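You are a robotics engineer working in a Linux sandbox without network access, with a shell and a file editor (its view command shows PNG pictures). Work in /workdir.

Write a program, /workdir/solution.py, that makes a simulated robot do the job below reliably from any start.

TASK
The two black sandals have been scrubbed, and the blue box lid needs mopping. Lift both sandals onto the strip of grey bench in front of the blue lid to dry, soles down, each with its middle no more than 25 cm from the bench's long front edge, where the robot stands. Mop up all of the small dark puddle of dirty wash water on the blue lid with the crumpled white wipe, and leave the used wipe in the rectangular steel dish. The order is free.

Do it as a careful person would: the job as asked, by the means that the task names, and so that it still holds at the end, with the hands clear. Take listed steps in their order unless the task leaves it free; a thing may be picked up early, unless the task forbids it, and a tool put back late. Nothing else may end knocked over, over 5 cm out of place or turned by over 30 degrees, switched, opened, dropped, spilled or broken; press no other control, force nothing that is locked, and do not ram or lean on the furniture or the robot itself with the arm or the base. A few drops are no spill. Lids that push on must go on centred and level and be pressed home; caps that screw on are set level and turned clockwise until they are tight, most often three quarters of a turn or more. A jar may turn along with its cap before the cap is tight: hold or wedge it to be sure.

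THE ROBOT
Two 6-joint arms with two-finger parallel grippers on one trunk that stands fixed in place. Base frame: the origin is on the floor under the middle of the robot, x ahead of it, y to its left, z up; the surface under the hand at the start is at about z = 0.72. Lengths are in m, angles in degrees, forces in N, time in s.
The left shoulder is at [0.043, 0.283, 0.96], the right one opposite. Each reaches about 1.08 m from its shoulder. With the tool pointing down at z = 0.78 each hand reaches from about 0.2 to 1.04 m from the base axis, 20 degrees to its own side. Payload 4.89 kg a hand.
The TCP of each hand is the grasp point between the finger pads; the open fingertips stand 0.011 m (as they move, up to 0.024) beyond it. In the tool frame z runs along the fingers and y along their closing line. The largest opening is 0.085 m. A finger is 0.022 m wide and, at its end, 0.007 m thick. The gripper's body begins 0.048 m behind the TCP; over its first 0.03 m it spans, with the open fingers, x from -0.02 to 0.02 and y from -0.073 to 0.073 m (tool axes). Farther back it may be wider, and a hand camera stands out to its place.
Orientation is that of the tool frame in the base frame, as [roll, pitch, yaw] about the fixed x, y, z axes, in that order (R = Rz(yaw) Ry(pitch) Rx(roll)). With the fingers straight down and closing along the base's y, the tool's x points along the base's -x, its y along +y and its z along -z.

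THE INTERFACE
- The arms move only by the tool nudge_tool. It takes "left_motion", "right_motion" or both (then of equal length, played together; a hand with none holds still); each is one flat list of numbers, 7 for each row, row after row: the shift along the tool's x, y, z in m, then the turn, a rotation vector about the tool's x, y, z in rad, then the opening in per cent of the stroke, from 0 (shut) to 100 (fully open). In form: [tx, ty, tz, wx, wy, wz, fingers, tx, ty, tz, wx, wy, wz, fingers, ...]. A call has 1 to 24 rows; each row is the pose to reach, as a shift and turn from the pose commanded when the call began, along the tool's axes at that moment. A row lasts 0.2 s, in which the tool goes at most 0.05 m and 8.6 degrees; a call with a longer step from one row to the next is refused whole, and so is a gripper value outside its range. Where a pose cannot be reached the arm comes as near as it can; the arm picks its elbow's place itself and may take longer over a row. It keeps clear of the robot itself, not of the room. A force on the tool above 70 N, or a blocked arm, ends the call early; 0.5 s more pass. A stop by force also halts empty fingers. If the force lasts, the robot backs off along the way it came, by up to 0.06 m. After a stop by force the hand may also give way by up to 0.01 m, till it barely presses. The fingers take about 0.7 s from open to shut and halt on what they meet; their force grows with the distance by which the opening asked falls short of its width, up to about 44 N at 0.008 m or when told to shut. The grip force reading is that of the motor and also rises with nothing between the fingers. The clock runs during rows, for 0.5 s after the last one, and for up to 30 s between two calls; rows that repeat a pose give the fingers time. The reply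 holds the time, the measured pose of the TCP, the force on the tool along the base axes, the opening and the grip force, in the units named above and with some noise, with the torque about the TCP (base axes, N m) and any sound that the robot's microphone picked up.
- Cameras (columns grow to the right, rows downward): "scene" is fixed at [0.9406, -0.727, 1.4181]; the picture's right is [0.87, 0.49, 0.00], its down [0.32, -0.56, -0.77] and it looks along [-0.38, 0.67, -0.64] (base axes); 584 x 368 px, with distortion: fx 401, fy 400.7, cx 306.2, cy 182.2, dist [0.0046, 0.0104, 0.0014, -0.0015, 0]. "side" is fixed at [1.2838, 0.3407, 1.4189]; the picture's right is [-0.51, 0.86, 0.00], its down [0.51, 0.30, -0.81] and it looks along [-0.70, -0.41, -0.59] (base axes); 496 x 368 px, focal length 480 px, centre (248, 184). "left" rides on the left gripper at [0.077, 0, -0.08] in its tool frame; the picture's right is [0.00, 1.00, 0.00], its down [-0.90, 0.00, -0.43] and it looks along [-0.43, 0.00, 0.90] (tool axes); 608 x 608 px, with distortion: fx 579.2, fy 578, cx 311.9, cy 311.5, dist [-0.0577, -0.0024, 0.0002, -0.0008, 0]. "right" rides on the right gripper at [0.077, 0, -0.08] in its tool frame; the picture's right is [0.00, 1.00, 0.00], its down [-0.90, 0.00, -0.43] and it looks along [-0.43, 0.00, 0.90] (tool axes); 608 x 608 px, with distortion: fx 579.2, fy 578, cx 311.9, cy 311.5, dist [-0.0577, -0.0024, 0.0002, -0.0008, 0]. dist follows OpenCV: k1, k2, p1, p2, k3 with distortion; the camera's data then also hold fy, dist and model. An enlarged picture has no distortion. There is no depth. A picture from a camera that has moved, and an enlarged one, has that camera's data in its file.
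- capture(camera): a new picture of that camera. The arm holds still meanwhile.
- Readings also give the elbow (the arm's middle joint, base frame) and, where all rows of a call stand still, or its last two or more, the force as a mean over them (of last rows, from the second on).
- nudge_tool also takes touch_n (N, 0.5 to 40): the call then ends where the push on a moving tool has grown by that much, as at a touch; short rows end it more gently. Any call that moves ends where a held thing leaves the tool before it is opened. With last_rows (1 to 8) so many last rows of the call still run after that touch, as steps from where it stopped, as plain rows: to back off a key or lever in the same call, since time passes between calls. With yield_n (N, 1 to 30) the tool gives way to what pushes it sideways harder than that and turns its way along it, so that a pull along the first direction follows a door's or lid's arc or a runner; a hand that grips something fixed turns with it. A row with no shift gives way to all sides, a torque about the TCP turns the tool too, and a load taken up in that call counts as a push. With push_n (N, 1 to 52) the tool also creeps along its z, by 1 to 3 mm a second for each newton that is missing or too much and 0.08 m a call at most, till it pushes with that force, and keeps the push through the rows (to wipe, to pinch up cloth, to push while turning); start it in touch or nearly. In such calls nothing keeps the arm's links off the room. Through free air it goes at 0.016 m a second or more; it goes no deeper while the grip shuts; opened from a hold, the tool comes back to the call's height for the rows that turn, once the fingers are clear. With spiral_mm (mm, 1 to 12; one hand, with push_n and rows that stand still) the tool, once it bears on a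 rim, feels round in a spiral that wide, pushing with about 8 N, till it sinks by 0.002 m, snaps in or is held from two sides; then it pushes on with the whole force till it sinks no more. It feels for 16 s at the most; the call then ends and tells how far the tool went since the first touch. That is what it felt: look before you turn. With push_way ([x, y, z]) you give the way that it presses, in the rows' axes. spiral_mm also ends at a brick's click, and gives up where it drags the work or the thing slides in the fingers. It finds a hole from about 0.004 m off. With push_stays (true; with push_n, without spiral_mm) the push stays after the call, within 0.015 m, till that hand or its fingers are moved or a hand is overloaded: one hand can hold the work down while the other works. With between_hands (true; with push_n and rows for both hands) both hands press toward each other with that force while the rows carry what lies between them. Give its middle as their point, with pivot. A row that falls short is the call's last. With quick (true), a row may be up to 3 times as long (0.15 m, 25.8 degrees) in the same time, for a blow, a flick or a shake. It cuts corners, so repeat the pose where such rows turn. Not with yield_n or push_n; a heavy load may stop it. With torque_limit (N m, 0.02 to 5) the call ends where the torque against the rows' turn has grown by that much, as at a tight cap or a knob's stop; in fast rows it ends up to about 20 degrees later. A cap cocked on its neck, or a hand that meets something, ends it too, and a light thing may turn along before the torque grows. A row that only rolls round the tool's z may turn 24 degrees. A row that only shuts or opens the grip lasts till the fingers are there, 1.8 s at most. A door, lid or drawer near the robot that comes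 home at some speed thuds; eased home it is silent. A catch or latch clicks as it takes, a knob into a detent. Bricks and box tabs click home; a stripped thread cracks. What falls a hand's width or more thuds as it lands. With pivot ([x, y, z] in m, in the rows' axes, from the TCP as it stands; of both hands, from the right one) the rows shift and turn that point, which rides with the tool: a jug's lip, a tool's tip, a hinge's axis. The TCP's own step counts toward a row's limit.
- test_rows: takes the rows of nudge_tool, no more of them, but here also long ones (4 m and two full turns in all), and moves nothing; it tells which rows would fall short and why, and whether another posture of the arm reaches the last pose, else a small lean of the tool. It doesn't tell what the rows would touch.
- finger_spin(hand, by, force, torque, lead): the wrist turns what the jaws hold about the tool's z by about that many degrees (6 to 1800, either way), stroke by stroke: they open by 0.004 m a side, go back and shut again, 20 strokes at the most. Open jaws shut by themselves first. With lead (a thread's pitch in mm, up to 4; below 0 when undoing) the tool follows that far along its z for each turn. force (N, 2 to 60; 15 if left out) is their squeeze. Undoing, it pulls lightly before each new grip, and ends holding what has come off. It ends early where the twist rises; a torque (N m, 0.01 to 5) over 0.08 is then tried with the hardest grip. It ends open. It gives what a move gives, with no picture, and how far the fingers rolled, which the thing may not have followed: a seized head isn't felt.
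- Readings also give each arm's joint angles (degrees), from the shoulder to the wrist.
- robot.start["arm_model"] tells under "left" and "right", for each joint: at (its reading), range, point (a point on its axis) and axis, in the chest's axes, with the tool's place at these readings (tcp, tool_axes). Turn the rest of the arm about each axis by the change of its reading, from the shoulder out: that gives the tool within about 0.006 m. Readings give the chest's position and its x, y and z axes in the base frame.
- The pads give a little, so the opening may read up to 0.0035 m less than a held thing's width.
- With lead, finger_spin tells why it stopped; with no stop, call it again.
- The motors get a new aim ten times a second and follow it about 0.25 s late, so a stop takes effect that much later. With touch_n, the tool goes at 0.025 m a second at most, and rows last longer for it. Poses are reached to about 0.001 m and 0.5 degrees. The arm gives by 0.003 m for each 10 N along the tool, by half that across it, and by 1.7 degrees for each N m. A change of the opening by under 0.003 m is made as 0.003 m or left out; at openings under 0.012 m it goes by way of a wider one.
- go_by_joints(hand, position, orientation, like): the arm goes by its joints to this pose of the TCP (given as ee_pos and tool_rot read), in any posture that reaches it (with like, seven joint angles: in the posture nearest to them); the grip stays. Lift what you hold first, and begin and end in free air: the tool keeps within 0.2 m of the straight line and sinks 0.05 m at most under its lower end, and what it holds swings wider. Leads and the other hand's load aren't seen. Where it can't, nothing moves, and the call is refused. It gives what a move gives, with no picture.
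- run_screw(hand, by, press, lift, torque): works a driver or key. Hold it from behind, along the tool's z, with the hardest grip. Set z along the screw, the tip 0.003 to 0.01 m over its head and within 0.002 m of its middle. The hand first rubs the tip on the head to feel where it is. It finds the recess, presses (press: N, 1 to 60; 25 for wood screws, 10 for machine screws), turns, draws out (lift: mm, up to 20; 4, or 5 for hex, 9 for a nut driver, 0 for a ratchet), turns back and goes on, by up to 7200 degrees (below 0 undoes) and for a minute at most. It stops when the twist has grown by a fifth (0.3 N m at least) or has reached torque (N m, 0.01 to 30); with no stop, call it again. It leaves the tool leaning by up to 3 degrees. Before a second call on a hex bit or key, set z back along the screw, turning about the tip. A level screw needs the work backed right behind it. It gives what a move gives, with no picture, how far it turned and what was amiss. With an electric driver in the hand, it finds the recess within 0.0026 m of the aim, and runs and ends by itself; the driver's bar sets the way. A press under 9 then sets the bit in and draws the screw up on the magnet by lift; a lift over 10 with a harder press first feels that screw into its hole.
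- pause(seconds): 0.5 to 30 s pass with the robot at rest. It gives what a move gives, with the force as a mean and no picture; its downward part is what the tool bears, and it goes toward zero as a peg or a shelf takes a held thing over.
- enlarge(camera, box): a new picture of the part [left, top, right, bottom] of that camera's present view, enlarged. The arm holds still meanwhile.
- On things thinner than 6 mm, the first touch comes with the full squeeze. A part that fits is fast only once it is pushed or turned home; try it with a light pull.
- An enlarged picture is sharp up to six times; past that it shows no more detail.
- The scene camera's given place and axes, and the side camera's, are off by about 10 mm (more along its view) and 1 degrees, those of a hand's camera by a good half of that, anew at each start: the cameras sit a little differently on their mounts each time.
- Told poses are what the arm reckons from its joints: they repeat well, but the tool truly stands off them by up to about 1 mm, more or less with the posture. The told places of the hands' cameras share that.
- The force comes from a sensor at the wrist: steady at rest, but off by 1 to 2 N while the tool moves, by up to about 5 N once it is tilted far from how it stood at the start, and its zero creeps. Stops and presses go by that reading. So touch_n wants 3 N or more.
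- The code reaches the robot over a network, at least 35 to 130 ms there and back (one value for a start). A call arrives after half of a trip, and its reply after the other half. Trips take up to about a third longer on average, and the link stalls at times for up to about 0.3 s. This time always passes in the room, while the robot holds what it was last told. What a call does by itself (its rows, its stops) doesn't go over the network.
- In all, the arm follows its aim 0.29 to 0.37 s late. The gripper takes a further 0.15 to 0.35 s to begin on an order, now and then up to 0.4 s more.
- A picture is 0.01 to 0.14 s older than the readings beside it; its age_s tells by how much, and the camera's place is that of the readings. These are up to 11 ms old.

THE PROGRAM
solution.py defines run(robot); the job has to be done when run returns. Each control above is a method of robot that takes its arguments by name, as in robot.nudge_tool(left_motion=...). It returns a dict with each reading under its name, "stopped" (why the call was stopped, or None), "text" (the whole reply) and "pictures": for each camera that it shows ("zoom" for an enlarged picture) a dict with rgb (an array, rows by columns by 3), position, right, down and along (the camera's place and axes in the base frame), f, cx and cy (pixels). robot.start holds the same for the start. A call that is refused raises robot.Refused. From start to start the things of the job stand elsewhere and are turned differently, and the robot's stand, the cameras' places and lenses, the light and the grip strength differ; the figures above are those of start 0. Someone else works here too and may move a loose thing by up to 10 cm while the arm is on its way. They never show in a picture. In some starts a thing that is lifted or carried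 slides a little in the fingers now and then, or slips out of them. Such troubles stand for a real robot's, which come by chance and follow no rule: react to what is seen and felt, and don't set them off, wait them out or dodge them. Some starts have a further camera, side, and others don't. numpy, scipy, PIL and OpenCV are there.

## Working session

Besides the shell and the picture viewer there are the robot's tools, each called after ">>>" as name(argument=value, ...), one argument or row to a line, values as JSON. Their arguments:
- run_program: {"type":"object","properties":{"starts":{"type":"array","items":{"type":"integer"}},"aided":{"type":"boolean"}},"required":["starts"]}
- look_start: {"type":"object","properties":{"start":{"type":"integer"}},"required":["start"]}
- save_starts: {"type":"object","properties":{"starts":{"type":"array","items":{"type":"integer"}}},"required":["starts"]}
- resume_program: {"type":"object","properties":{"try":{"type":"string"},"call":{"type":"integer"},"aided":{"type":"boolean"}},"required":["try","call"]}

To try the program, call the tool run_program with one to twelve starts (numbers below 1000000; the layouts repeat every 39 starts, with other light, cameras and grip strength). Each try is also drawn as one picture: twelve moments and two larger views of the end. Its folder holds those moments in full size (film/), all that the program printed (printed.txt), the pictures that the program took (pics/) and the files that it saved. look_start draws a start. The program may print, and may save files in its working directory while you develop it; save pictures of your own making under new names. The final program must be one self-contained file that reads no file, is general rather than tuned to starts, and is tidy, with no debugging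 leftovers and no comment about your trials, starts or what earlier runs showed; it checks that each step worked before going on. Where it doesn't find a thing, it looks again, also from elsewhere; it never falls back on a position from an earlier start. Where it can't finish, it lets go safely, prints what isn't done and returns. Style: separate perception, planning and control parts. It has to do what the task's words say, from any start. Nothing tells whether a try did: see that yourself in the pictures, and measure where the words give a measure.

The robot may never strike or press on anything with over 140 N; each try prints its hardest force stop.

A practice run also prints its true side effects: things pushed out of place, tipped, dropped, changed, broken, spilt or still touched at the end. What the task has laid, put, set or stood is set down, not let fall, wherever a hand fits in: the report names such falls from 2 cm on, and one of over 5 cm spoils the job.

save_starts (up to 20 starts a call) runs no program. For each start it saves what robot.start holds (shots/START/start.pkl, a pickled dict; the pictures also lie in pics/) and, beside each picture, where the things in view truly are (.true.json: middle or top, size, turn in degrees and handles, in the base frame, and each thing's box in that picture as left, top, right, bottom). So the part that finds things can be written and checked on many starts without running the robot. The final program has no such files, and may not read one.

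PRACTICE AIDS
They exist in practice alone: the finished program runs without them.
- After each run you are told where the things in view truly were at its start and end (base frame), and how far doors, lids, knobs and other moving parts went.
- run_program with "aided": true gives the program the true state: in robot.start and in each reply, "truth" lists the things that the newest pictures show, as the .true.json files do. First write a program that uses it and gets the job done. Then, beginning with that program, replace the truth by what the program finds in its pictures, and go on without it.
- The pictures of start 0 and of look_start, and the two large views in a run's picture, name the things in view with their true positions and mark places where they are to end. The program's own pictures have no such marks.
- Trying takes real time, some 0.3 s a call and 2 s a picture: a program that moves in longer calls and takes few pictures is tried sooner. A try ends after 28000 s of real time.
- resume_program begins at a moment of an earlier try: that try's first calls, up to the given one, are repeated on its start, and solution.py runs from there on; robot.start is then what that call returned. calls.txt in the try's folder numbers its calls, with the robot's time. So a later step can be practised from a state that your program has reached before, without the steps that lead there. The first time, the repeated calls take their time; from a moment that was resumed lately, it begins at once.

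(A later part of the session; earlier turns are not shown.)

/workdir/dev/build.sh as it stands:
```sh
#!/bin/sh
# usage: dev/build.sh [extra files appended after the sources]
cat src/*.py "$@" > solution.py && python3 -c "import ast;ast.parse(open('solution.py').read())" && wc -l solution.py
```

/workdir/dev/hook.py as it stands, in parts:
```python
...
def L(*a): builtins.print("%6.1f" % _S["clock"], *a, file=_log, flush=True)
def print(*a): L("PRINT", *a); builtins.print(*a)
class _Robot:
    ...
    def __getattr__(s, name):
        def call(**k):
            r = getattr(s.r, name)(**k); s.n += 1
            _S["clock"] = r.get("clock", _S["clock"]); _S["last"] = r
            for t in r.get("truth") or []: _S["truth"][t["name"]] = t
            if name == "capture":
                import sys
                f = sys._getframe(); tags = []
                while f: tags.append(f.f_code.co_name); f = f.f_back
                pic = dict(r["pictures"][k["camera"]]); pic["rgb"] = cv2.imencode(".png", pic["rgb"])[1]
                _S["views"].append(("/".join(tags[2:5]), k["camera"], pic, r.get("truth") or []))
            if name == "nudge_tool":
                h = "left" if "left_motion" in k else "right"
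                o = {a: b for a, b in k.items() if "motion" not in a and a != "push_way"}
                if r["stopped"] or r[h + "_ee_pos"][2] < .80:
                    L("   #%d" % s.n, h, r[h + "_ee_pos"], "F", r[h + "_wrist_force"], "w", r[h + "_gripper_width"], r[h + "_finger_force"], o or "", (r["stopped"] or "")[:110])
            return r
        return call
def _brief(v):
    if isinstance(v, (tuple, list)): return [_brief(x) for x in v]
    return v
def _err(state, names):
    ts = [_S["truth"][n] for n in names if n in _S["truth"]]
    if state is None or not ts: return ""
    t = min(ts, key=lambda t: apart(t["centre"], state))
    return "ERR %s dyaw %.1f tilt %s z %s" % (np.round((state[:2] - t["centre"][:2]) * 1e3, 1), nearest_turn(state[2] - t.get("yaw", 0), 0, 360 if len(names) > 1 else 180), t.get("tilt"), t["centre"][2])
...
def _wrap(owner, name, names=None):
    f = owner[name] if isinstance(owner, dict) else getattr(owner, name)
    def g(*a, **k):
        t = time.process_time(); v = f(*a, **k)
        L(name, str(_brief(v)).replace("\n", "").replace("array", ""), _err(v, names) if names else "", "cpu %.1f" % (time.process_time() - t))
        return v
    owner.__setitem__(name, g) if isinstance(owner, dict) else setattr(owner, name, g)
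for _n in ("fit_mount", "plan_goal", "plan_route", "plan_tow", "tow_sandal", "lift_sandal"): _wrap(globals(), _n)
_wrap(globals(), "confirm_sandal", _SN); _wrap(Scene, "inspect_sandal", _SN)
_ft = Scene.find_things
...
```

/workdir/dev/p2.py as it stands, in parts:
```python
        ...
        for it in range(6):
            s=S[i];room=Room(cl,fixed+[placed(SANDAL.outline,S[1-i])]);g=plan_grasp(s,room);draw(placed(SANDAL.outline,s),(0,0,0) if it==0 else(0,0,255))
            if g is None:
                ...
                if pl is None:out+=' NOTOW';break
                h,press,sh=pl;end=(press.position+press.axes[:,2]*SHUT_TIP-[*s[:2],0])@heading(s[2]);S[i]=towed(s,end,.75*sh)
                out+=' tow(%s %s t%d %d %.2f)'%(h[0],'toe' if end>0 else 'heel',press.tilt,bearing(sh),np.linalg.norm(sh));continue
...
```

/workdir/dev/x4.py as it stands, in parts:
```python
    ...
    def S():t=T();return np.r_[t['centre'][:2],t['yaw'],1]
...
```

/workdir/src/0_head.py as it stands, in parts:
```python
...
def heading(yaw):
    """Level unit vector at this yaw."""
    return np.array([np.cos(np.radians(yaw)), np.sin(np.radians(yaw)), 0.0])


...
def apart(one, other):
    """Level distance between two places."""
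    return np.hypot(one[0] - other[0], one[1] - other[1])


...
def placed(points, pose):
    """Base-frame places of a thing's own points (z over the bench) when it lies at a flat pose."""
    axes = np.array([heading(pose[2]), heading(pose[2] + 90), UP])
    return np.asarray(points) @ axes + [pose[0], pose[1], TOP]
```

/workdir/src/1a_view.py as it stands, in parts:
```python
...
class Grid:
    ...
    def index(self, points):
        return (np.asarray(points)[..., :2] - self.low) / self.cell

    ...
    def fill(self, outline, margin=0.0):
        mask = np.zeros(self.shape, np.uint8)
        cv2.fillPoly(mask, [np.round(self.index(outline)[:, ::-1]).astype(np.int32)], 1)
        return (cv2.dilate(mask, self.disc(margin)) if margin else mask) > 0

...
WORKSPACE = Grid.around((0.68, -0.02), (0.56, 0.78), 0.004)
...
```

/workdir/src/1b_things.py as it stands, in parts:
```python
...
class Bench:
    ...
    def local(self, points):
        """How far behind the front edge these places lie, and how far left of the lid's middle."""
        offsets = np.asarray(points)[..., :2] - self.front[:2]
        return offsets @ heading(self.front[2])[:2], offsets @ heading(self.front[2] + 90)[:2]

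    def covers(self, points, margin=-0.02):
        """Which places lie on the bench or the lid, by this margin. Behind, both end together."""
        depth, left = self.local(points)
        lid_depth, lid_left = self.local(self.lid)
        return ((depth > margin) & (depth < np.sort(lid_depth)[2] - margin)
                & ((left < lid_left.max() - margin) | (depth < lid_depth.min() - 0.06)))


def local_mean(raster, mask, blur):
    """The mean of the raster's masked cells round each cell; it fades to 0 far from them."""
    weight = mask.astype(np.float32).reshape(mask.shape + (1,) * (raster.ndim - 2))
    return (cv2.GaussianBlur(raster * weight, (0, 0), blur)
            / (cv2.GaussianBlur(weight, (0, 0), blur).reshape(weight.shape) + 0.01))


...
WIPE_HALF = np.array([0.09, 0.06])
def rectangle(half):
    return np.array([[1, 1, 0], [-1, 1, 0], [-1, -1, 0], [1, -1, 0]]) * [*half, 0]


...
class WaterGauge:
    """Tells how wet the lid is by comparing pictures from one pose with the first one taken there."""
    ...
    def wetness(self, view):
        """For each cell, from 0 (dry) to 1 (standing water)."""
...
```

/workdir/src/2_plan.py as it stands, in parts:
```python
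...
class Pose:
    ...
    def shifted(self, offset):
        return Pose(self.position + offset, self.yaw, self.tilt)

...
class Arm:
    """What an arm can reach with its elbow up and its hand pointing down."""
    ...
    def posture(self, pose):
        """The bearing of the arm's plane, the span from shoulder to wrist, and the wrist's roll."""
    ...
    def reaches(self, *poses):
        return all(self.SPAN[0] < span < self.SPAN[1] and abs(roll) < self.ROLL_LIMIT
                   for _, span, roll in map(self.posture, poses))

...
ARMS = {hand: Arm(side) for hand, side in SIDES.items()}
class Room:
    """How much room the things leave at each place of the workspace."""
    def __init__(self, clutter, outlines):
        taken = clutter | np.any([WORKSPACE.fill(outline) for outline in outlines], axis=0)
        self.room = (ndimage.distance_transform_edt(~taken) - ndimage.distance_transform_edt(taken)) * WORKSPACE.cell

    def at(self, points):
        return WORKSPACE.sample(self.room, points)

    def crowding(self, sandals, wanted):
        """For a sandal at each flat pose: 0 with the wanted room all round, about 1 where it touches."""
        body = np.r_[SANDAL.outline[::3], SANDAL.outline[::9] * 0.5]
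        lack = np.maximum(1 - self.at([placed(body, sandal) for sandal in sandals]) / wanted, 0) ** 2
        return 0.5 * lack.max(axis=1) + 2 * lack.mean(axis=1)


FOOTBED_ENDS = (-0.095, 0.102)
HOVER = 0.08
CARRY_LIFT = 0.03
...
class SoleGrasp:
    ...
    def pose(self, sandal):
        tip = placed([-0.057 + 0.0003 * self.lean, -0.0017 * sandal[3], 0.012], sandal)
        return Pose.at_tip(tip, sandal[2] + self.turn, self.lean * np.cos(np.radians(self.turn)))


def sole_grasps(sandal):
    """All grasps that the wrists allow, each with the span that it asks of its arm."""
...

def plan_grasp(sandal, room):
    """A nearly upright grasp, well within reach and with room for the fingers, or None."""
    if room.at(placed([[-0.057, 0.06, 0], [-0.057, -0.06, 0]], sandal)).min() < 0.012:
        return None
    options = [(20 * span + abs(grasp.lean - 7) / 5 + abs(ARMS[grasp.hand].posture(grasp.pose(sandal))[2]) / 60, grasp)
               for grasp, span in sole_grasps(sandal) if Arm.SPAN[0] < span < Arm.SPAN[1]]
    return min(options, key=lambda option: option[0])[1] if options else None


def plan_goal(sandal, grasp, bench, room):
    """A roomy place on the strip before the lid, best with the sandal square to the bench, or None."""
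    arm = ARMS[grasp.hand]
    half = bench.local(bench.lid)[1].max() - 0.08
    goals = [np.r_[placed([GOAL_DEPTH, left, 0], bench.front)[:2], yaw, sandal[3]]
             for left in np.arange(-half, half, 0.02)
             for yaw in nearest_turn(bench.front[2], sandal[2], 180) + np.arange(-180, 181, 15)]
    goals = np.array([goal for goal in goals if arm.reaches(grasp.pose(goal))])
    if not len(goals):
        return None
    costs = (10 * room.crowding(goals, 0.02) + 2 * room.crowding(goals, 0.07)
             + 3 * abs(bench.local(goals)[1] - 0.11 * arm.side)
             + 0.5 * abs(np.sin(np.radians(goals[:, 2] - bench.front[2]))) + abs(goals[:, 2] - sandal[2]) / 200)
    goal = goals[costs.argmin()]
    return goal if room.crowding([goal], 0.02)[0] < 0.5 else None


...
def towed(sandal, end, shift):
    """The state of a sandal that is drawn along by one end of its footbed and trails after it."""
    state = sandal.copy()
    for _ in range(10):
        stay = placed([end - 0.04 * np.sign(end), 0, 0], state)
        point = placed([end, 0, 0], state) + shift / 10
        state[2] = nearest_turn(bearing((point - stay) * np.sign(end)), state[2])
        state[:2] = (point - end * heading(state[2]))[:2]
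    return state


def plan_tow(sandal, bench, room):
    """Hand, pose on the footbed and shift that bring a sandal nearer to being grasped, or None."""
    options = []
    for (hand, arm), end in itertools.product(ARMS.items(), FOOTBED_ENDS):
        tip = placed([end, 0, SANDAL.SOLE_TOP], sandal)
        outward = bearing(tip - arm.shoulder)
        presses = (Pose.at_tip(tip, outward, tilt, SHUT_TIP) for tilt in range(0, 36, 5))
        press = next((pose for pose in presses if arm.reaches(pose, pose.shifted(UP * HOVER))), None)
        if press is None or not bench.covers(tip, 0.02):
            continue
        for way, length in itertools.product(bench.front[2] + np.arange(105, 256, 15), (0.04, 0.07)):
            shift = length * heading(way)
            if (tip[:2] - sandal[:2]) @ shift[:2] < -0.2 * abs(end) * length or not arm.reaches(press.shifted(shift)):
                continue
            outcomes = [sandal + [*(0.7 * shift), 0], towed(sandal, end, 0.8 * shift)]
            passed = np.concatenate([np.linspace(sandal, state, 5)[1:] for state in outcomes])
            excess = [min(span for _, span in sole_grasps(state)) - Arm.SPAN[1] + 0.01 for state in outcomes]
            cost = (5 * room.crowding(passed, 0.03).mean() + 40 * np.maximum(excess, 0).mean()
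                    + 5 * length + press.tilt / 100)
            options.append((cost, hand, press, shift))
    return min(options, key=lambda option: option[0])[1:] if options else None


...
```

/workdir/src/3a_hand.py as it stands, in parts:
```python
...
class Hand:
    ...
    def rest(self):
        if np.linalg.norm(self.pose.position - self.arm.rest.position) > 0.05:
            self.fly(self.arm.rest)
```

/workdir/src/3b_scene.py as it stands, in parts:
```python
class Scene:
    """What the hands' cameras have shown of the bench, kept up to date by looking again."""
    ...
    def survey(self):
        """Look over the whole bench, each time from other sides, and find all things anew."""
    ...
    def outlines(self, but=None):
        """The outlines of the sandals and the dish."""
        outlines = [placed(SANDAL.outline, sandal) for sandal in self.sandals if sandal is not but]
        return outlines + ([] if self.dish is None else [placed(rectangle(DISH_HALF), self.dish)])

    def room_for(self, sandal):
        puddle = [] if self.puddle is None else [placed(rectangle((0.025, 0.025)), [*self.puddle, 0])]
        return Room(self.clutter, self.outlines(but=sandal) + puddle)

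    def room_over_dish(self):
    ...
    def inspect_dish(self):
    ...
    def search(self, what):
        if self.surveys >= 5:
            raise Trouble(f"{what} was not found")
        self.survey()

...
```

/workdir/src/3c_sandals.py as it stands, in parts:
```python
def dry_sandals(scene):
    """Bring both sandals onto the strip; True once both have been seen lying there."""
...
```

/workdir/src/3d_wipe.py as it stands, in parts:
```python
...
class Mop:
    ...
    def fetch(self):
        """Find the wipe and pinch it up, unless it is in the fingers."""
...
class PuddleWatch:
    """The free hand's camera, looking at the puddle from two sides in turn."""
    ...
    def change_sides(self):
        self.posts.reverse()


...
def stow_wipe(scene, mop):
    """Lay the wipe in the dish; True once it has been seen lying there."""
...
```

View /workdir/view/a.png

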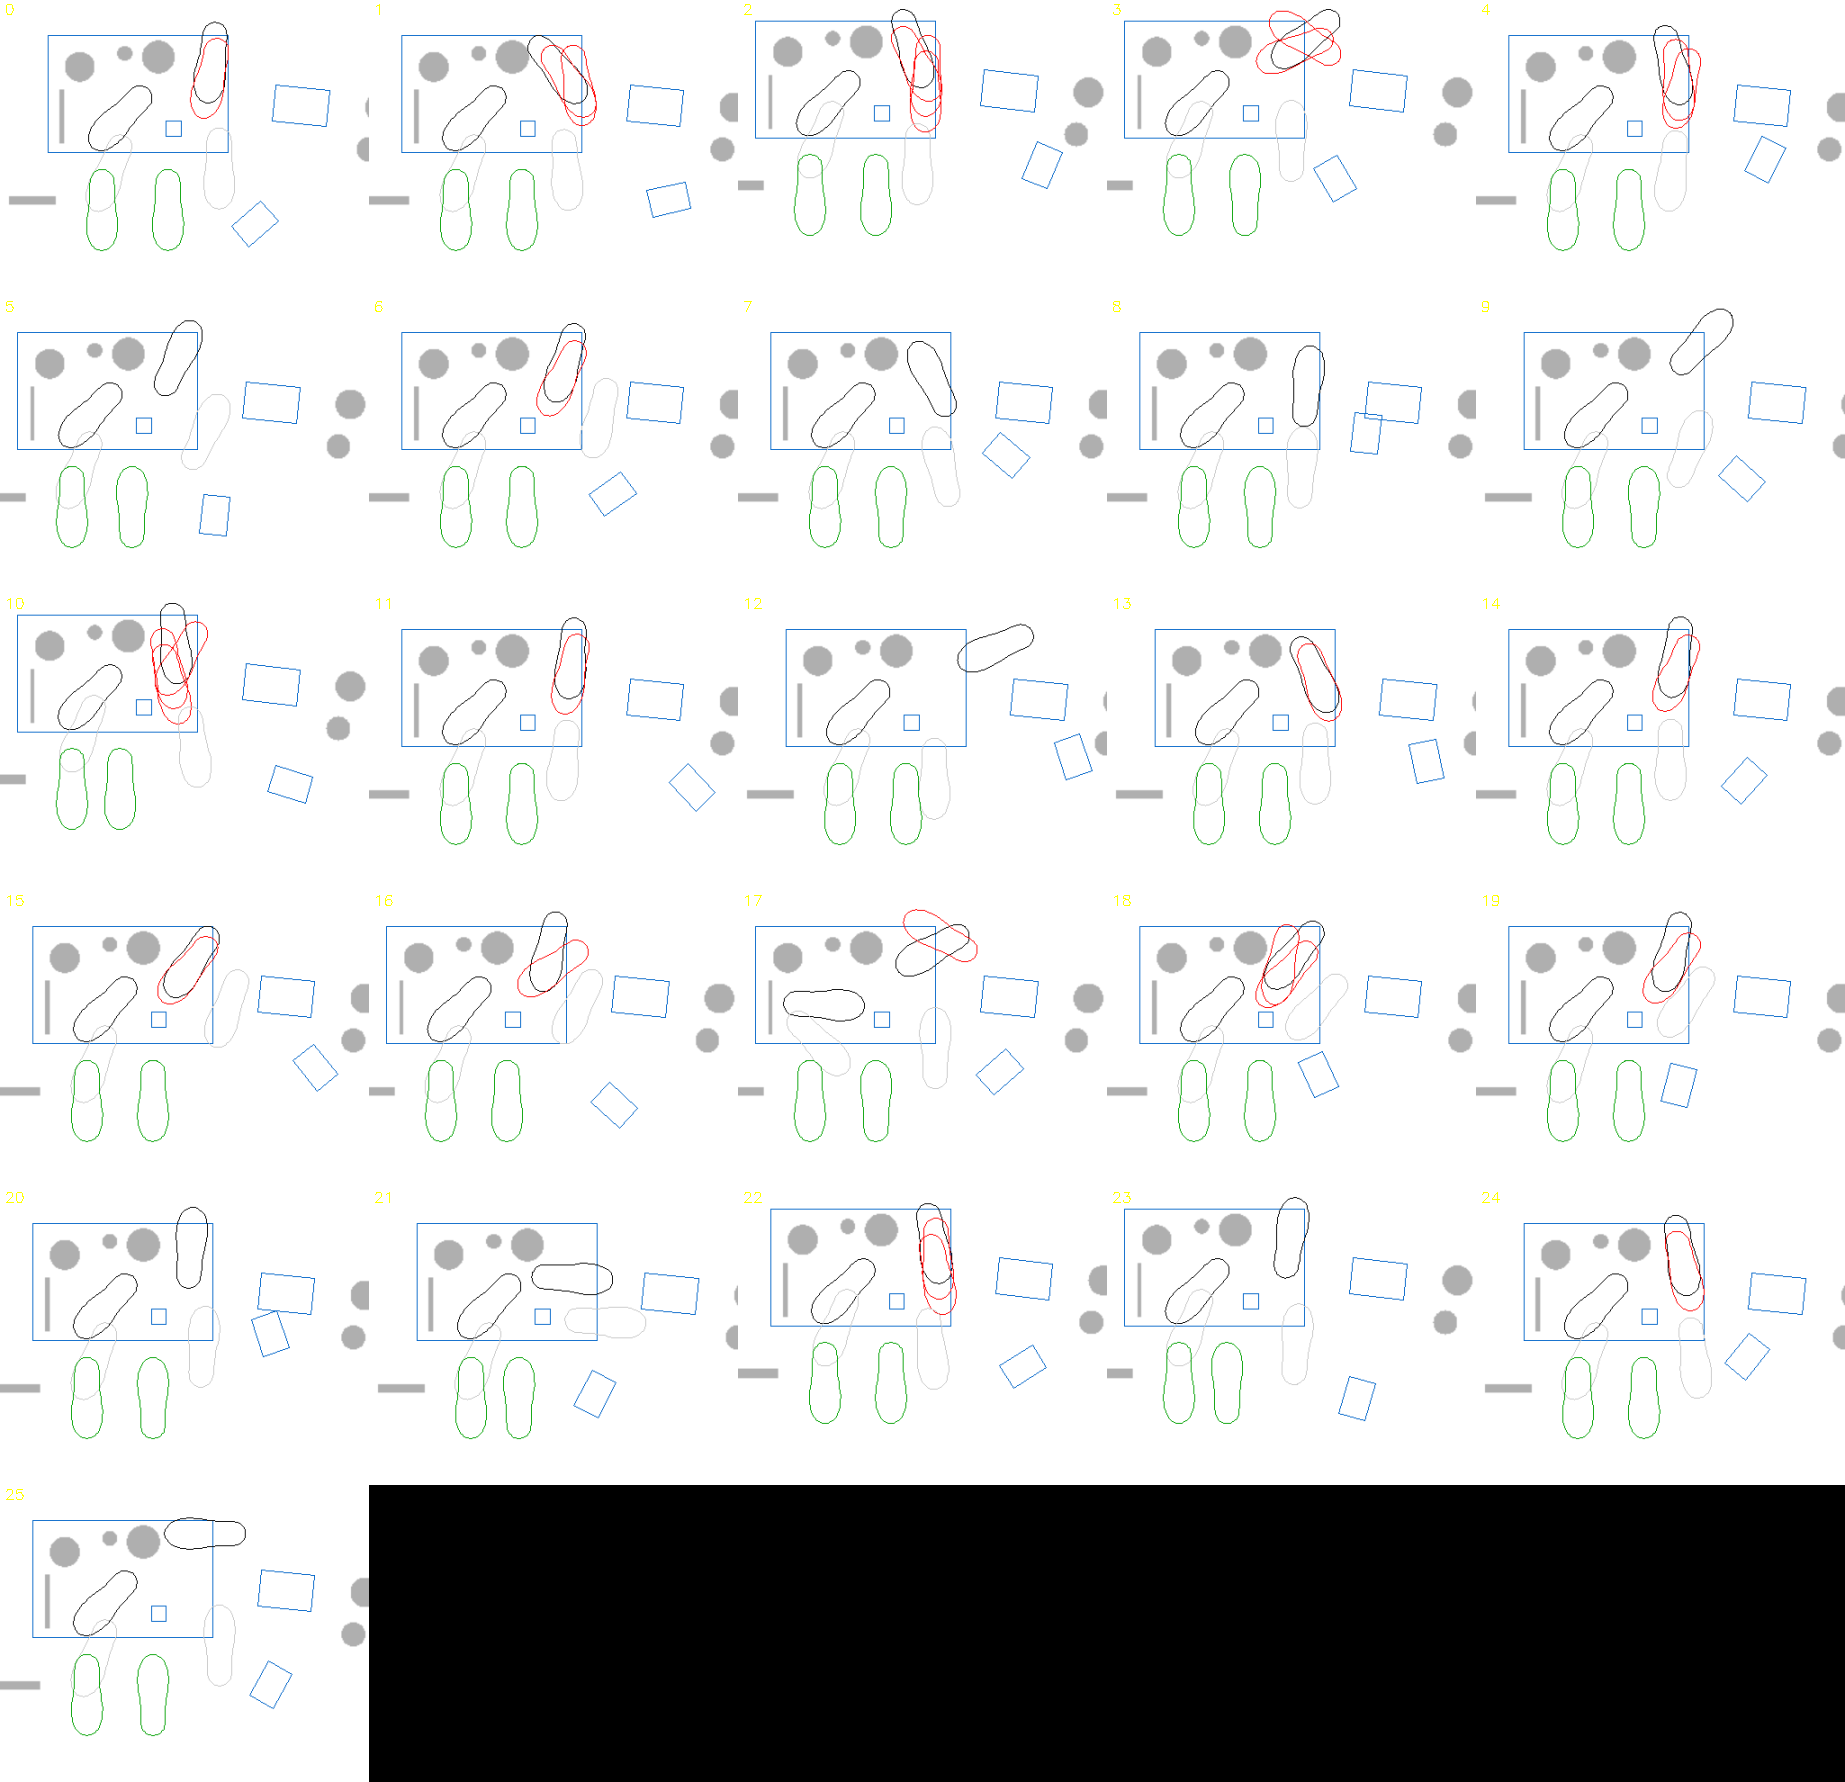

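```bash
cd /workdir && python3 - <<'E'
p='src/2_plan.py';s=open(p).read()
a=s.index('def plan_grasp');b=s.index('def plan_goal')
s=s[:a]+'''def grasp_lack(sandal, bench, room):
    """By how much a sandal lies too far off, too near the bench's back edge or too near a thing for a grasp."""
    fingers = placed([[SOLE_WAIST, 0.06, 0], [SOLE_WAIST, -0.06, 0]], sandal)
    return max(min(span for _, span in sole_grasps(sandal)) - Arm.SPAN[1],
               0.03 - bench.inset(fingers.mean(axis=0)), 0.012 - room.at(fingers).min())


def plan_grasp(sandal, bench, room):
    """A nearly upright grasp that an arm can make well within its reach, or None."""
    if grasp_lack(sandal, bench, room) > 0:
        return None
    options = [(20 * span + abs(grasp.lean - 7) / 5 + abs(ARMS[grasp.hand].posture(grasp.pose(sandal))[2]) / 60, grasp)
               for grasp, span in sole_grasps(sandal) if Arm.SPAN[0] < span <= Arm.SPAN[1]]
    return min(options, key=lambda option: option[0])[1] if options else None


'''+s[b:]
s=s.replace("[-0.057 + 0.0003","[SOLE_WAIST + 0.0003")
s=s.replace("FOOTBED_ENDS = (-0.095, 0.102)\n","SOLE_WAIST = -0.057\nFOOTBED_ENDS = {-0.09: -0.01, 0.1: 0.06}    # a place to press, and the one that the sandal then turns about\n")
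s=s.replace("[end - 0.04 * np.sign(end), 0, 0]","[FOOTBED_ENDS[end], 0, 0]")
a=s.index("        for way, length in");b=s.index("            options.append((cost, hand, press, shift))")
s=s[:a]+'''        for way, length in itertools.product(bench.front[2] + np.arange(105, 256, 15), (0.04, 0.07)):
            shift = length * heading(way)
            outcomes = [sandal + [*(0.7 * shift), 0], towed(sandal, end, 0.8 * shift)]
            passed = np.array([state for share in (0.2, 0.4, 0.7, 1.0)
                               for state in (sandal + [*(share * shift), 0], towed(sandal, end, share * shift))])
            if ((tip[:2] - sandal[:2]) @ shift[:2] < -0.2 * abs(end) * length or not arm.reaches(press.shifted(shift))
                    or bench.inset(passed).min() < min(bench.inset(sandal), 0.08)):
                continue
            lack = np.mean([max(grasp_lack(state, bench, room) + 0.01, 0) for state in outcomes])
            cost = (5 * room.crowding(passed, 0.03).mean() + 40 * lack + 5 * length + press.tilt / 100
                    + abs(outcomes[1][2] - sandal[2]) / 60)
'''+s[b:]
s=s.replace("range(0, 36, 5))\n        press","range(0, 26, 5))\n        press")
open(p,'w').write(s)
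p='src/1b_things.py';s=open(p).read()
a=s.index("    def covers(");b=s.index("def local_mean")
s=s[:a]+'''    def inset(self, points):
        """How far these places lie inside the outline of bench and lid. Behind, both end together."""
        depth, left = self.local(points)
        lid_depth, lid_left = self.local(self.lid)
        beside_lid = np.maximum(lid_left.max() - left, lid_depth.min() - 0.04 - depth)
        return np.min([depth, np.sort(lid_depth)[2] - depth, beside_lid], axis=0)

    def covers(self, points, margin=-0.02):
        return self.inset(points) > margin


'''+s[b:]
open(p,'w').write(s)
E
sed -i 's/plan_grasp(sandal, room)/plan_grasp(sandal, scene.bench, room)/' src/3c_sandals.py; sed -i 's/plan_grasp(s,room)/plan_grasp(s,bench,room)/; s/S\[i\]=towed(s,end,/end=.1 if end>0 else -.09;S[i]=towed(s,end,/' dev/p2.py; time python3 dev/p2.py 0 1 2 3 4 9 10 12 16 17 18 22 24 25 15 | cut -c1-230
```

```text
0 LIFT(l -180 l5) [  0.41   0.27 180.  ] tow(l toe t0 165 0.07) LIFT(r -180 l0) [  0.41   0.05 180.  ]
1 LIFT(l -180 l5) [  0.41   0.32 180.  ] tow(l toe t0 -149 0.07) tow(l toe t0 -150 0.04) LIFT(r 180 l0) [   0.41    0.1  -180.  ]
2 LIFT(l -180 l5) [  0.46   0.37 180.  ] tow(l toe t0 -165 0.07) tow(l toe t0 -165 0.07) tow(l toe t0 -165 0.07) LIFT(r 180 l0) [   0.46    0.15 -180.  ]
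3 LIFT(l -180 l5) [  0.46   0.37 180.  ] tow(l toe t10 119 0.07) tow(r heel t20 -149 0.07) tow(r heel t10 -105 0.04) LIFT(r 0 l15) [0.46 0.15 0.  ]
4 LIFT(l -180 l5) [  0.41   0.32 180.  ] tow(l toe t0 -165 0.07) tow(l toe t0 -165 0.04) LIFT(r 180 l0) [   0.41    0.1  -180.  ]
9 LIFT(l -180 l5) [  0.41   0.27 180.  ] LIFT(r 0 l10) [0.41 0.05 0.  ]
10 LIFT(l -180 l5) [  0.46   0.37 180.  ] tow(l toe t0 180 0.07) tow(l toe t0 180 0.07) tow(l toe t0 180 0.07) LIFT(l 180 l0) [   0.46    0.21 -180.  ]
12 LIFT(l -180 l5) [  0.41   0.27 180.  ] LIFT(r -180 l0) [  0.41   0.05 180.  ]
16 LIFT(l -180 l5) [  0.41   0.37 180.  ] tow(l toe t0 165 0.07) tow(l toe t0 -165 0.07) LIFT(l -180 l0) [  0.41   0.21 180.  ]
17 LIFT(l 180 l5) [   0.41    0.37 -180.  ] tow(l toe t0 119 0.04) tow(r heel t10 -135 0.04) LIFT(r 0 l15) [  0.41   0.15 180.  ]
18 LIFT(l -180 l5) [  0.41   0.32 180.  ] tow(l toe t0 135 0.07) tow(l toe t0 119 0.04) LIFT(r -180 l5) [  0.41   0.1  180.  ]
22 LIFT(l -180 l5) [  0.46   0.32 180.  ] tow(l toe t0 -165 0.07) tow(l toe t0 -165 0.07) LIFT(r 180 l0) [   0.46    0.1  -180.  ]
24 LIFT(l -180 l5) [  0.41   0.27 180.  ] tow(l toe t0 -165 0.07) LIFT(r 180 l0) [   0.41    0.05 -180.  ]
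25 LIFT(l -180 l5) [  0.41   0.32 180.  ] LIFT(r 0 l20) [0.41 0.1  0.  ]
15 LIFT(l -180 l5) [  0.41   0.32 180.  ] tow(l toe t0 135 0.04) LIFT(r -180 l0) [  0.41   0.1  180.  ]
real	0m15.167s
user	0m15.269s
sys	0m0.087s
```

View /workdir/view/a.png

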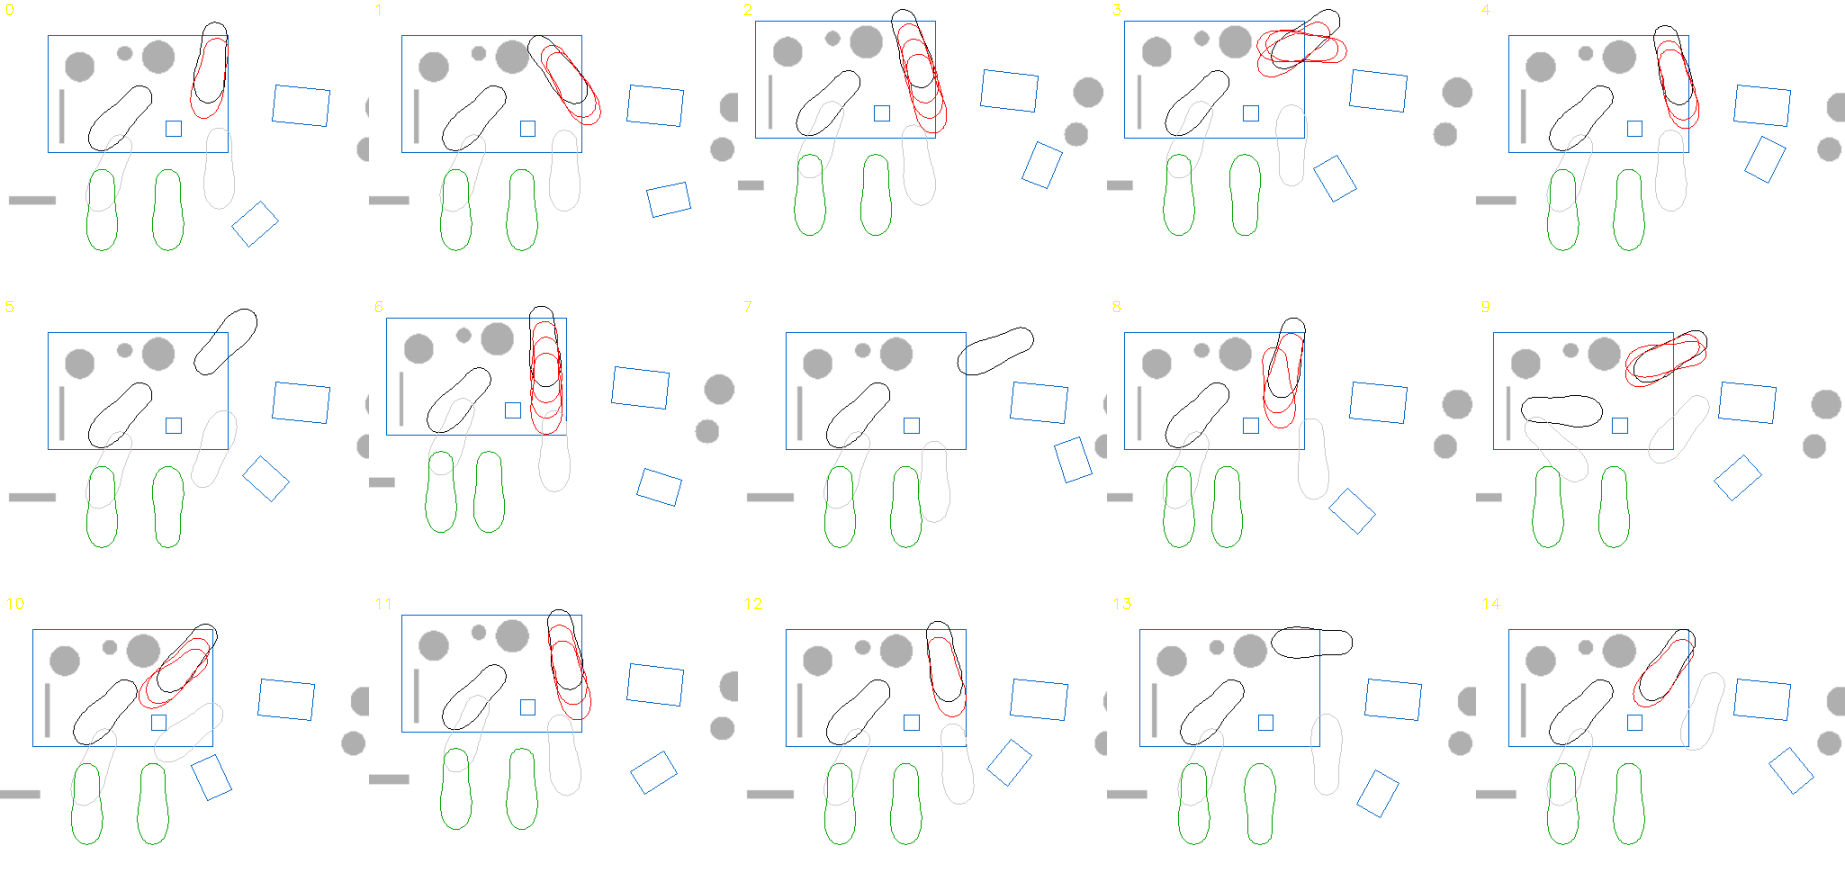

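```bash
cd /workdir && python3 - <<'E'
p='src/3b_scene.py';s=open(p).read()
s=s.replace('''        puddle = [] if self.puddle is None else [placed(rectangle((0.025, 0.025)), [*self.puddle, 0])]
        return Room(self.clutter, self.outlines(but=sandal) + puddle)''','''        puddle = [] if self.puddle is None else [placed(rectangle((0.025, 0.025)), [*self.puddle, 0])]
        wipe = [] if self.wipe is None else [placed(rectangle(WIPE_HALF), self.wipe)]
        return Room(self.clutter, self.outlines(but=sandal) + puddle + wipe)''')
open(p,'w').write(s)
p='src/2_plan.py';s=open(p).read()
s=s.replace('''        taken = clutter | np.any([WORKSPACE.fill(outline) for outline in outlines], axis=0)
''','''        taken = np.any([clutter, *map(WORKSPACE.fill, outlines)], axis=0)
''');open(p,'w').write(s)
p='dev/hook.py';s=open(p).read()
s=s.replace('''o or "", (r["stopped"] or "")[:110])''','''o or "", _held(r, h), (r["stopped"] or "")[:110])''')
s=s.replace('''def _brief(v):''','''def _held(r, h):
    out = ""
    for t in r.get("truth") or []:
        if "centre" in t and apart(t["centre"], r[h + "_ee_pos"]) < .14:
            if "sandal" in t["name"]: out += " S[%.3f %.3f %d t%d f%d]" % (*t["centre"][:2], t["yaw"], t["tilt"], 1000 * (t["foot_top_z"][0] - .72))
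            if "wipe" in t["name"]: out += " W[%.3f %.3f %.3f lo%d top%d]" % (*t["centre"], 1000 * (min(c[2] for c in t["own_corners"]) - .72), 1000 * (t["top_z"] - .72))
    return out
def _brief(v):''')
s=s.replace('"plan_goal", "plan_route", "plan_tow", "tow_sandal", "lift_sandal")','"plan_grasp", "plan_goal", "plan_tow", "plan_pinch", "plan_carry_height", "dry_sandals", "mop_puddle", "stow_wipe")')
s=s.replace('_wrap(globals(), "confirm_sandal", _SN); _wrap(Scene, "inspect_sandal", _SN)','''_wrap(Scene, "inspect_sandal", _SN); _wrap(Scene, "inspect_wipe", ["white wipe"]); _wrap(Scene, "wipes_in"); _wrap(Scene, "wipe_in_dish")
_fd = find_dish
def find_dish(*a):
    v = _fd(*a)
    if "scene" in _S: L("find_dish", v and (round(v[1], 2), _err(v[0], ["steel dish for used swabs"])))
    return v
_wt = WaterGauge.wetness
def _wetness(s, view):
    v = _wt(s, view); L("wet %.0f max %.2f clarity %.2f" % (v.sum(), v.max(), s.clarity)); return v
WaterGauge.wetness = _wetness''')
open(p,'w').write(s)
E
cat > src/9_run.py <<'E'


def mop_and_stow(scene, mop):
    """Whether the puddle is gone, and whether the wipe lies in the dish."""
    while scene.puddle is None:
        scene.search("the puddle")
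    scene.inspect_dish()
    return mop_puddle(scene, mop), stow_wipe(scene, mop)


def run(robot):
    scene = Scene(robot)
    mop = Mop(scene)
    scene.survey()
    dry_sandals(scene)
    print(mop_and_stow(scene, mop))
    for hand in scene.hands.values():
        hand.rest()
E
cat > dev/x5.py <<'E'


def mop_puddle(scene, mop):
    mop.fetch()
    watch = PuddleWatch(scene, mop)
    watch.wetness(); watch.change_sides(); watch.wetness()
E
dev/build.sh dev/x5.py dev/hook.py
```

```text
1486 solution.py
```

>>> run_program(
  starts=[3],
  aided=true,
)

```text
start 3: the program ran to its end; ended at 443 s after 237 calls; force stops 0; side effects: none; picture: runs/025_start3/film.png
truly, at the start (base frame, m): black right sandal middle [0.766, 0.309, 0.76], turned 136.0 degrees; bench front top [0.428, 0.22, 0.72], turned -90.0 degrees; black left sandal middle [0.98, -0.052, 0.76], turned 128.0 degrees; white wipe middle [0.809, -0.285, 0.731], its own corners [[0.805, -0.205, 0.727], [0.737, -0.35, 0.722], [0.851, -0.383, 0.72], [0.83, -0.211, 0.725]], 61% lying open; steel dish for used swabs middle [0.515, -0.15, 0.729], turned -150.0 degrees; pale blue toothbrush middle [0.77, 0.5, 0.727], turned 0.0 degrees; yellow hand brush middle [0.49, 0.6, 0.732], turned -90.0 degrees; cotton swab middle [0.918, 0.439, 0.747], turned -74.0 degrees; cotton swab middle [0.915, 0.445, 0.743], turned -99.0 degrees; cotton swab middle [0.917, 0.434, 0.741], turned -66.0 degrees; cotton swab middle [0.92, 0.444, 0.743], turned -99.0 degrees; cotton swab middle [0.921, 0.436, 0.741], turned -66.0 degrees; cotton swab middle [0.917, 0.449, 0.738], turned -112.0 degrees; cotton swab middle [0.926, 0.447, 0.746], turned -99.0 degrees; cotton swab middle [0.921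, 0.43, 0.735], turned -51.0 degrees; cotton swab middle [0.925, 0.44, 0.741], turned -66.0 degrees
truly, at the end (base frame, m): black right sandal middle [0.455, 0.252, 0.76], turned -179.0 degrees; bench front top [0.428, 0.22, 0.72], turned -90.0 degrees; black left sandal middle [0.981, -0.052, 0.76], turned 128.0 degrees; white wipe middle [0.514, -0.143, 0.747], its own corners [[0.475, -0.108, 0.752], [0.518, -0.195, 0.734], [0.575, -0.155, 0.729], [0.492, -0.094, 0.743]], 24% lying open; steel dish for used swabs middle [0.515, -0.15, 0.729], turned -150.0 degrees; yellow hand brush middle [0.49, 0.6, 0.732], turned -90.0 degrees; yellow tape roll middle [0.43, 0.75, 0.735], turned -90.0 degrees; cream brush cup middle [0.66, -0.52, 0.768], turned -90.0 degrees
truly, parts that move: steel pump dish slides from 0 (shut) to 6 (open) mm: -0 at the start, -0 to -0 on the way, -0 at the end
Trying again: the right hand was stopped on its way.
Trying again: the right hand was stopped on its way.
Trying again: the left hand was stopped on its way.
Trying again: the right hand was stopped on its way.
Trying again: the right hand was stopped on its way.
(None, True)
```

```bash
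cd /workdir; cat runs/025_start3/log.txt | cut -c1-200
```

```text
  51.8 fit_mount [ 0.0057 -0.0012  0.0061  0.004  -0.0014 -0.0115]  cpu 0.2
  76.2 fit_mount [-0.002   0.0069 -0.0046  0.0101 -0.0019  0.0078]  cpu 0.2
  76.2 things [0.288 0.148 0.   ] [0.7343 0.1295] ['ERR [0.  0.3] dyaw -0.8 tilt 0 z 0.76', 'ERR [ 0.3 -0.1] dyaw -0.5 tilt 0 z 0.76'] dish ERR [-1.7 -1.8] dyaw -1.5 tilt 0 z 0.729 wipe [ 0.8038 -0.29
  91.2 inspect_sandal [  0.7654   0.3094 135.5043   1.    ] ERR [-0.6  0.4] dyaw -0.5 tilt 0 z 0.76 cpu 0.8
  91.2 plan_grasp SoleGrasp(hand='left', turn=np.float64(-180.0), lean=5)  cpu 0.0
  91.2 plan_goal [  0.458   0.252 180.      1.   ]  cpu 0.0
  97.4    #50 left [0.808, 0.2699, 0.7607] F [0.4, 0.7, 0.7] w 0.0851 0.0 {'touch_n': 6}  S[0.766 0.309 136 t0 f0] 
  98.5    #51 left [0.808, 0.2698, 0.7609] F [0.1, 0.8, 0.7] w 0.0851 0.0   S[0.766 0.309 136 t0 f0] 
 100.0    #52 left [0.8069, 0.2712, 0.744] F [1.8, 1.3, 2.7] w 0.0851 0.0   S[0.766 0.309 135 t0 f0] 
 101.1    #53 left [0.8067, 0.2712, 0.7428] F [0.3, 0.9, 1.2] w 0.0851 0.1   S[0.766 0.309 135 t0 f0] 
 103.4    #54 left [0.8071, 0.2707, 0.7447] F [-2.4, 0.5, 6.2] w 0.0614 24.8   S[0.765 0.310 135 t0 f0] 
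 105.5    #55 left [0.8066, 0.2711, 0.7715] F [0.5, 0.6, -0.8] w 0.0599 27.8   S[0.761 0.312 136 t7 f2] 
 108.5    #56 left [0.6081, 0.4335, 0.7729] F [1.2, 0.2, -0.5] w 0.0599 27.2   S[0.547 0.431 -180 t7 f3] 
 111.1    #57 left [0.5138, 0.2537, 0.7737] F [0.9, 1.4, -0.9] w 0.0599 26.8   S[0.452 0.251 -179 t9 f-2] 
 113.1    #58 left [0.5146, 0.2544, 0.7482] F [-0.4, 0.8, 3.7] w 0.0599 27.3 {'touch_n': 12}  S[0.455 0.252 -179 t0 f0] stopped in row 5 (left hand): the force on the tool changed by as much as was as
 114.6    #59 left [0.5145, 0.2544, 0.7482] F [-0.5, 0.8, 0.7] w 0.0851 0.1   S[0.455 0.252 -179 t0 f0] 
 118.4 inspect_sandal [  0.4543   0.2514 181.2401   1.    ] ERR [-0.7 -0.6] dyaw 0.2 tilt 0 z 0.76 cpu 1.1
 127.2 inspect_sandal [  0.9802  -0.0514 127.5818  -0.9713] ERR [0.2 0.6] dyaw -0.4 tilt 0 z 0.76 cpu 0.7
 127.2 plan_grasp None  cpu 0.0
 127.2 plan_tow ['left', Pose(position=([0.9154, 0.0296, 0.7656]), yaw=np.float64(-24.534059802661382), tilt=10), ([-0.0283,  0.0283,  0.    ])]  cpu 0.2
 144.6    #70 left [0.9145, 0.0291, 0.7658] F [1.3, -0.5, 0.7] w 0.0 20.6 {'touch_n': 4}  S[0.980 -0.052 128 t0 f0] stopped in row 15 (left hand): the force on the tool changed by as much as was asked
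 146.8    #71 left [0.887, 0.0571, 0.7632] F [2.6, -1.6, 3.3] w 0.0 22.9 {'push_n': 5}  
 179.6 PRINT Trying again: the right hand was stopped on its way.
 214.4 find_dish (np.float64(0.23), 'ERR [109.1 741.1] dyaw -31.5 tilt 0 z 0.729')
 214.4 find_dish (np.float64(0.54), 'ERR [-0.3 -0.5] dyaw -1.5 tilt 0 z 0.729')
 214.4 find_dish (np.float64(0.36), 'ERR [212.1 688. ] dyaw -30.0 tilt 0 z 0.729')
 214.4 find_dish None
 214.4 find_dish (np.float64(0.64), 'ERR [-1.8 -1.6] dyaw 0.0 tilt 0 z 0.729')
 214.4 find_dish None
 214.4 find_dish None
 214.4 find_dish None
 214.4 things [0.288 0.251 0.   ] [0.7343 0.1295] ['ERR [-0.2 -1.3] dyaw -0.6 tilt 0 z 0.76', 'ERR [-0.3  1.1] dyaw -0.5 tilt 0 z 0.76'] dish ERR [-1.8 -1.6] dyaw 0.0 tilt 0 z 0.729 wipe [ 0.8102 -0.2
 237.3 PRINT Trying again: the right hand was stopped on its way.
 270.4 PRINT Trying again: the left hand was stopped on its way.
 300.2 find_dish (np.float64(0.2), 'ERR [ 81.6 599.9] dyaw 60.0 tilt 0 z 0.729')
 300.2 find_dish None
 300.2 find_dish (np.float64(0.36), 'ERR [212.  688.3] dyaw -30.0 tilt 0 z 0.729')
 300.2 find_dish None
 300.2 find_dish (np.float64(0.65), 'ERR [-1.8 -1.5] dyaw -1.5 tilt 0 z 0.729')
 300.2 find_dish None
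 300.2 find_dish None
 300.2 find_dish (np.float64(0.2), 'ERR [ 285.2 -150.9] dyaw 40.5 tilt 0 z 0.729')
 300.2 things [0.288 0.252 0.   ] [0.7343 0.1295] ['ERR [-0.7 -1.1] dyaw -0.0 tilt 0 z 0.76', 'ERR [-0.7  0.5] dyaw -0.5 tilt 0 z 0.76'] dish ERR [-1.8 -1.5] dyaw -1.5 tilt 0 z 0.729 wipe [ 0.8029 -0.
 323.0 PRINT Trying again: the right hand was stopped on its way.
 360.4 find_dish (np.float64(0.22), 'ERR [109.3 741.3] dyaw -31.5 tilt 0 z 0.729')
 360.4 find_dish (np.float64(0.53), 'ERR [-0.1 -1.3] dyaw 0.0 tilt 0 z 0.729')
 360.4 find_dish (np.float64(0.37), 'ERR [211.9 688.6] dyaw -30.0 tilt 0 z 0.729')
 360.4 find_dish None
 360.4 find_dish (np.float64(0.63), 'ERR [-1.3 -1.6] dyaw 0.0 tilt 0 z 0.729')
 360.4 find_dish None
 360.4 find_dish None
 360.4 find_dish None
 360.4 things [0.288 0.251 0.   ] [0.7343 0.1295] ['ERR [ 0.1 -1.3] dyaw -0.5 tilt 0 z 0.76', 'ERR [-0.4  0.4] dyaw -0.5 tilt 0 z 0.76'] dish ERR [-1.3 -1.6] dyaw 0.0 tilt 0 z 0.729 wipe [ 0.8098 -0.2
 384.0 PRINT Trying again: the right hand was stopped on its way.
 384.0 dry_sandals False  cpu 37.4
 387.6 find_dish (np.float64(0.59), 'ERR [-0.2 -0.3] dyaw 0.0 tilt 0 z 0.729')
 391.1 wipes_in [[([ 0.8042, -0.2952, 85.609 ]), np.float64(0.013424), np.True_]]  cpu 0.0
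 391.1 inspect_wipe [ 0.8042 -0.2952 85.609 ] ERR [ -4.8 -10.2] dyaw 85.6 tilt None z 0.731 cpu 0.1
 391.1 plan_pinch [Pose(position=([ 0.8042, -0.2952,  0.788 ]), yaw=np.float64(-4.390990760268835), tilt=0.0), 100]  cpu 0.0
 396.5 wipes_in [[([ 0.8104, -0.3068, 69.3763]), np.float64(0.010816), np.False_]]  cpu 0.0
 397.8    #214 right [0.804, -0.295, 0.7755] F [-0.2, -0.1, 0.9] w 0.0851 0.0   W[0.809 -0.285 0.731 lo0 top30] 
 400.7    #215 right [0.8042, -0.2954, 0.7322] F [0.6, 0.4, 2.2] w 0.0851 0.6 {'touch_n': 4}  W[0.812 -0.283 0.730 lo0 top33] stopped in row 12 (right hand): the force on the tool changed by as much a
 408.8    #216 right [0.8038, -0.2955, 0.7455] F [0.7, 1.1, 4.0] w 0.0022 9.1 {'push_n': 4}  W[0.808 -0.293 0.735 lo4 top43] 
 411.0    #217 right [0.8041, -0.2953, 0.7863] F [0.2, 0.2, 0.1] w 0.0019 8.6   W[0.809 -0.292 0.772 lo29 top84] 
 411.0 plan_carry_height 0.068  cpu 0.0
 414.9    #218 right [0.7358, -0.0199, 0.7884] F [-0.3, -0.5, 0.4] w 0.0019 9.0   W[0.732 -0.016 0.774 lo25 top87] 
 422.7 wet 1809 max 1.00 clarity 0.91
 424.5 wet 1796 max 1.00 clarity 0.87
 424.5 mop_puddle None  cpu 0.5
 427.3 plan_carry_height 0.068  cpu 0.0
 430.3    #230 right [0.5148, -0.1508, 0.7887] F [0.6, 0.5, 0.3] w 0.0019 8.5   W[0.516 -0.146 0.774 lo27 top88] 
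 432.9    #231 right [0.5155, -0.1504, 0.7499] F [-0.4, -0.1, 1.5] w 0.0019 8.5 {'touch_n': 4}  W[0.517 -0.147 0.741 lo9 top47] stopped in row 10 (right hand): the force on the tool changed by as much
 434.4    #232 right [0.5155, -0.1505, 0.7496] F [-0.1, -0.2, 2.6] w 0.0211 0.0   W[0.517 -0.145 0.741 lo10 top47] 
 439.8 find_dish (np.float64(0.51), 'ERR [ 0.8 -0.3] dyaw 0.0 tilt 0 z 0.729')
 439.8 wipes_in []  cpu 0.0
 439.8 wipe_in_dish True  cpu 0.3
 439.8 stow_wipe True  cpu 0.4
 439.8 PRINT (None, True)
 443.0 end
```

```bash
cd /workdir && sed -n 70,92p runs/025_start3/calls.txt | cut -c1-260; ls runs/025_start3/pics | grep png | tr '\n' ' '
```

```text
70 144.6 s nudge_tool
71 146.8 s nudge_tool
72 147.9 s nudge_tool
73 150.0 s nudge_tool
74 154.1 s nudge_tool
75 160.1 s nudge_tool
76 160.2 s capture
77 162.4 s nudge_tool
78 164.2 s nudge_tool
79 165.2 s nudge_tool
80 166.1 s nudge_tool
81 167.0 s nudge_tool
82 167.9 s nudge_tool
83 168.0 s capture
84 169.6 s nudge_tool
85 170.5 s nudge_tool
86 171.4 s nudge_tool
87 172.3 s nudge_tool
88 173.2 s nudge_tool
89 174.2 s nudge_tool
90 175.1 s nudge_tool
91 176.0 s nudge_tool
92 176.9 s nudge_tool
000_left.png 000_right.png 000_scene.png 000_side.png 003_left.png 006_left.png 008_left.png 011_left.png 016_right.png 019_right.png 021_right.png 024_right.png 026_right.png 029_right.png 031_right.png 034_right.png 036_right.png 038_right.png 044_left.png 046_left.png 049_left.png 051_left.png 054_left.png 056_left.png 059_left.png 061_left.png 078_left.png 082_right.png 086_left.png 096_right.png 103_right.png 120_left.png 123_left.png 125_left.png 127_left.png 132_right.png 134_right.png 136_right.png 139_right.png 156_left.png 158_left.png 162_left.png 177_left.png 179_left.png 181_left.png 183_left.png 188_right.png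 190_right.png 192_right.png 194_right.png 211_left.png 213_left.png 215_left.png 217_left.png 222_right.png 224_right.png 226_right.png 228_right.png 243_right.png 245_right.png 248_right.png 256_left.png 258_left.png 260_left.png 262_left.png 264_left.png 272_right.png 
```

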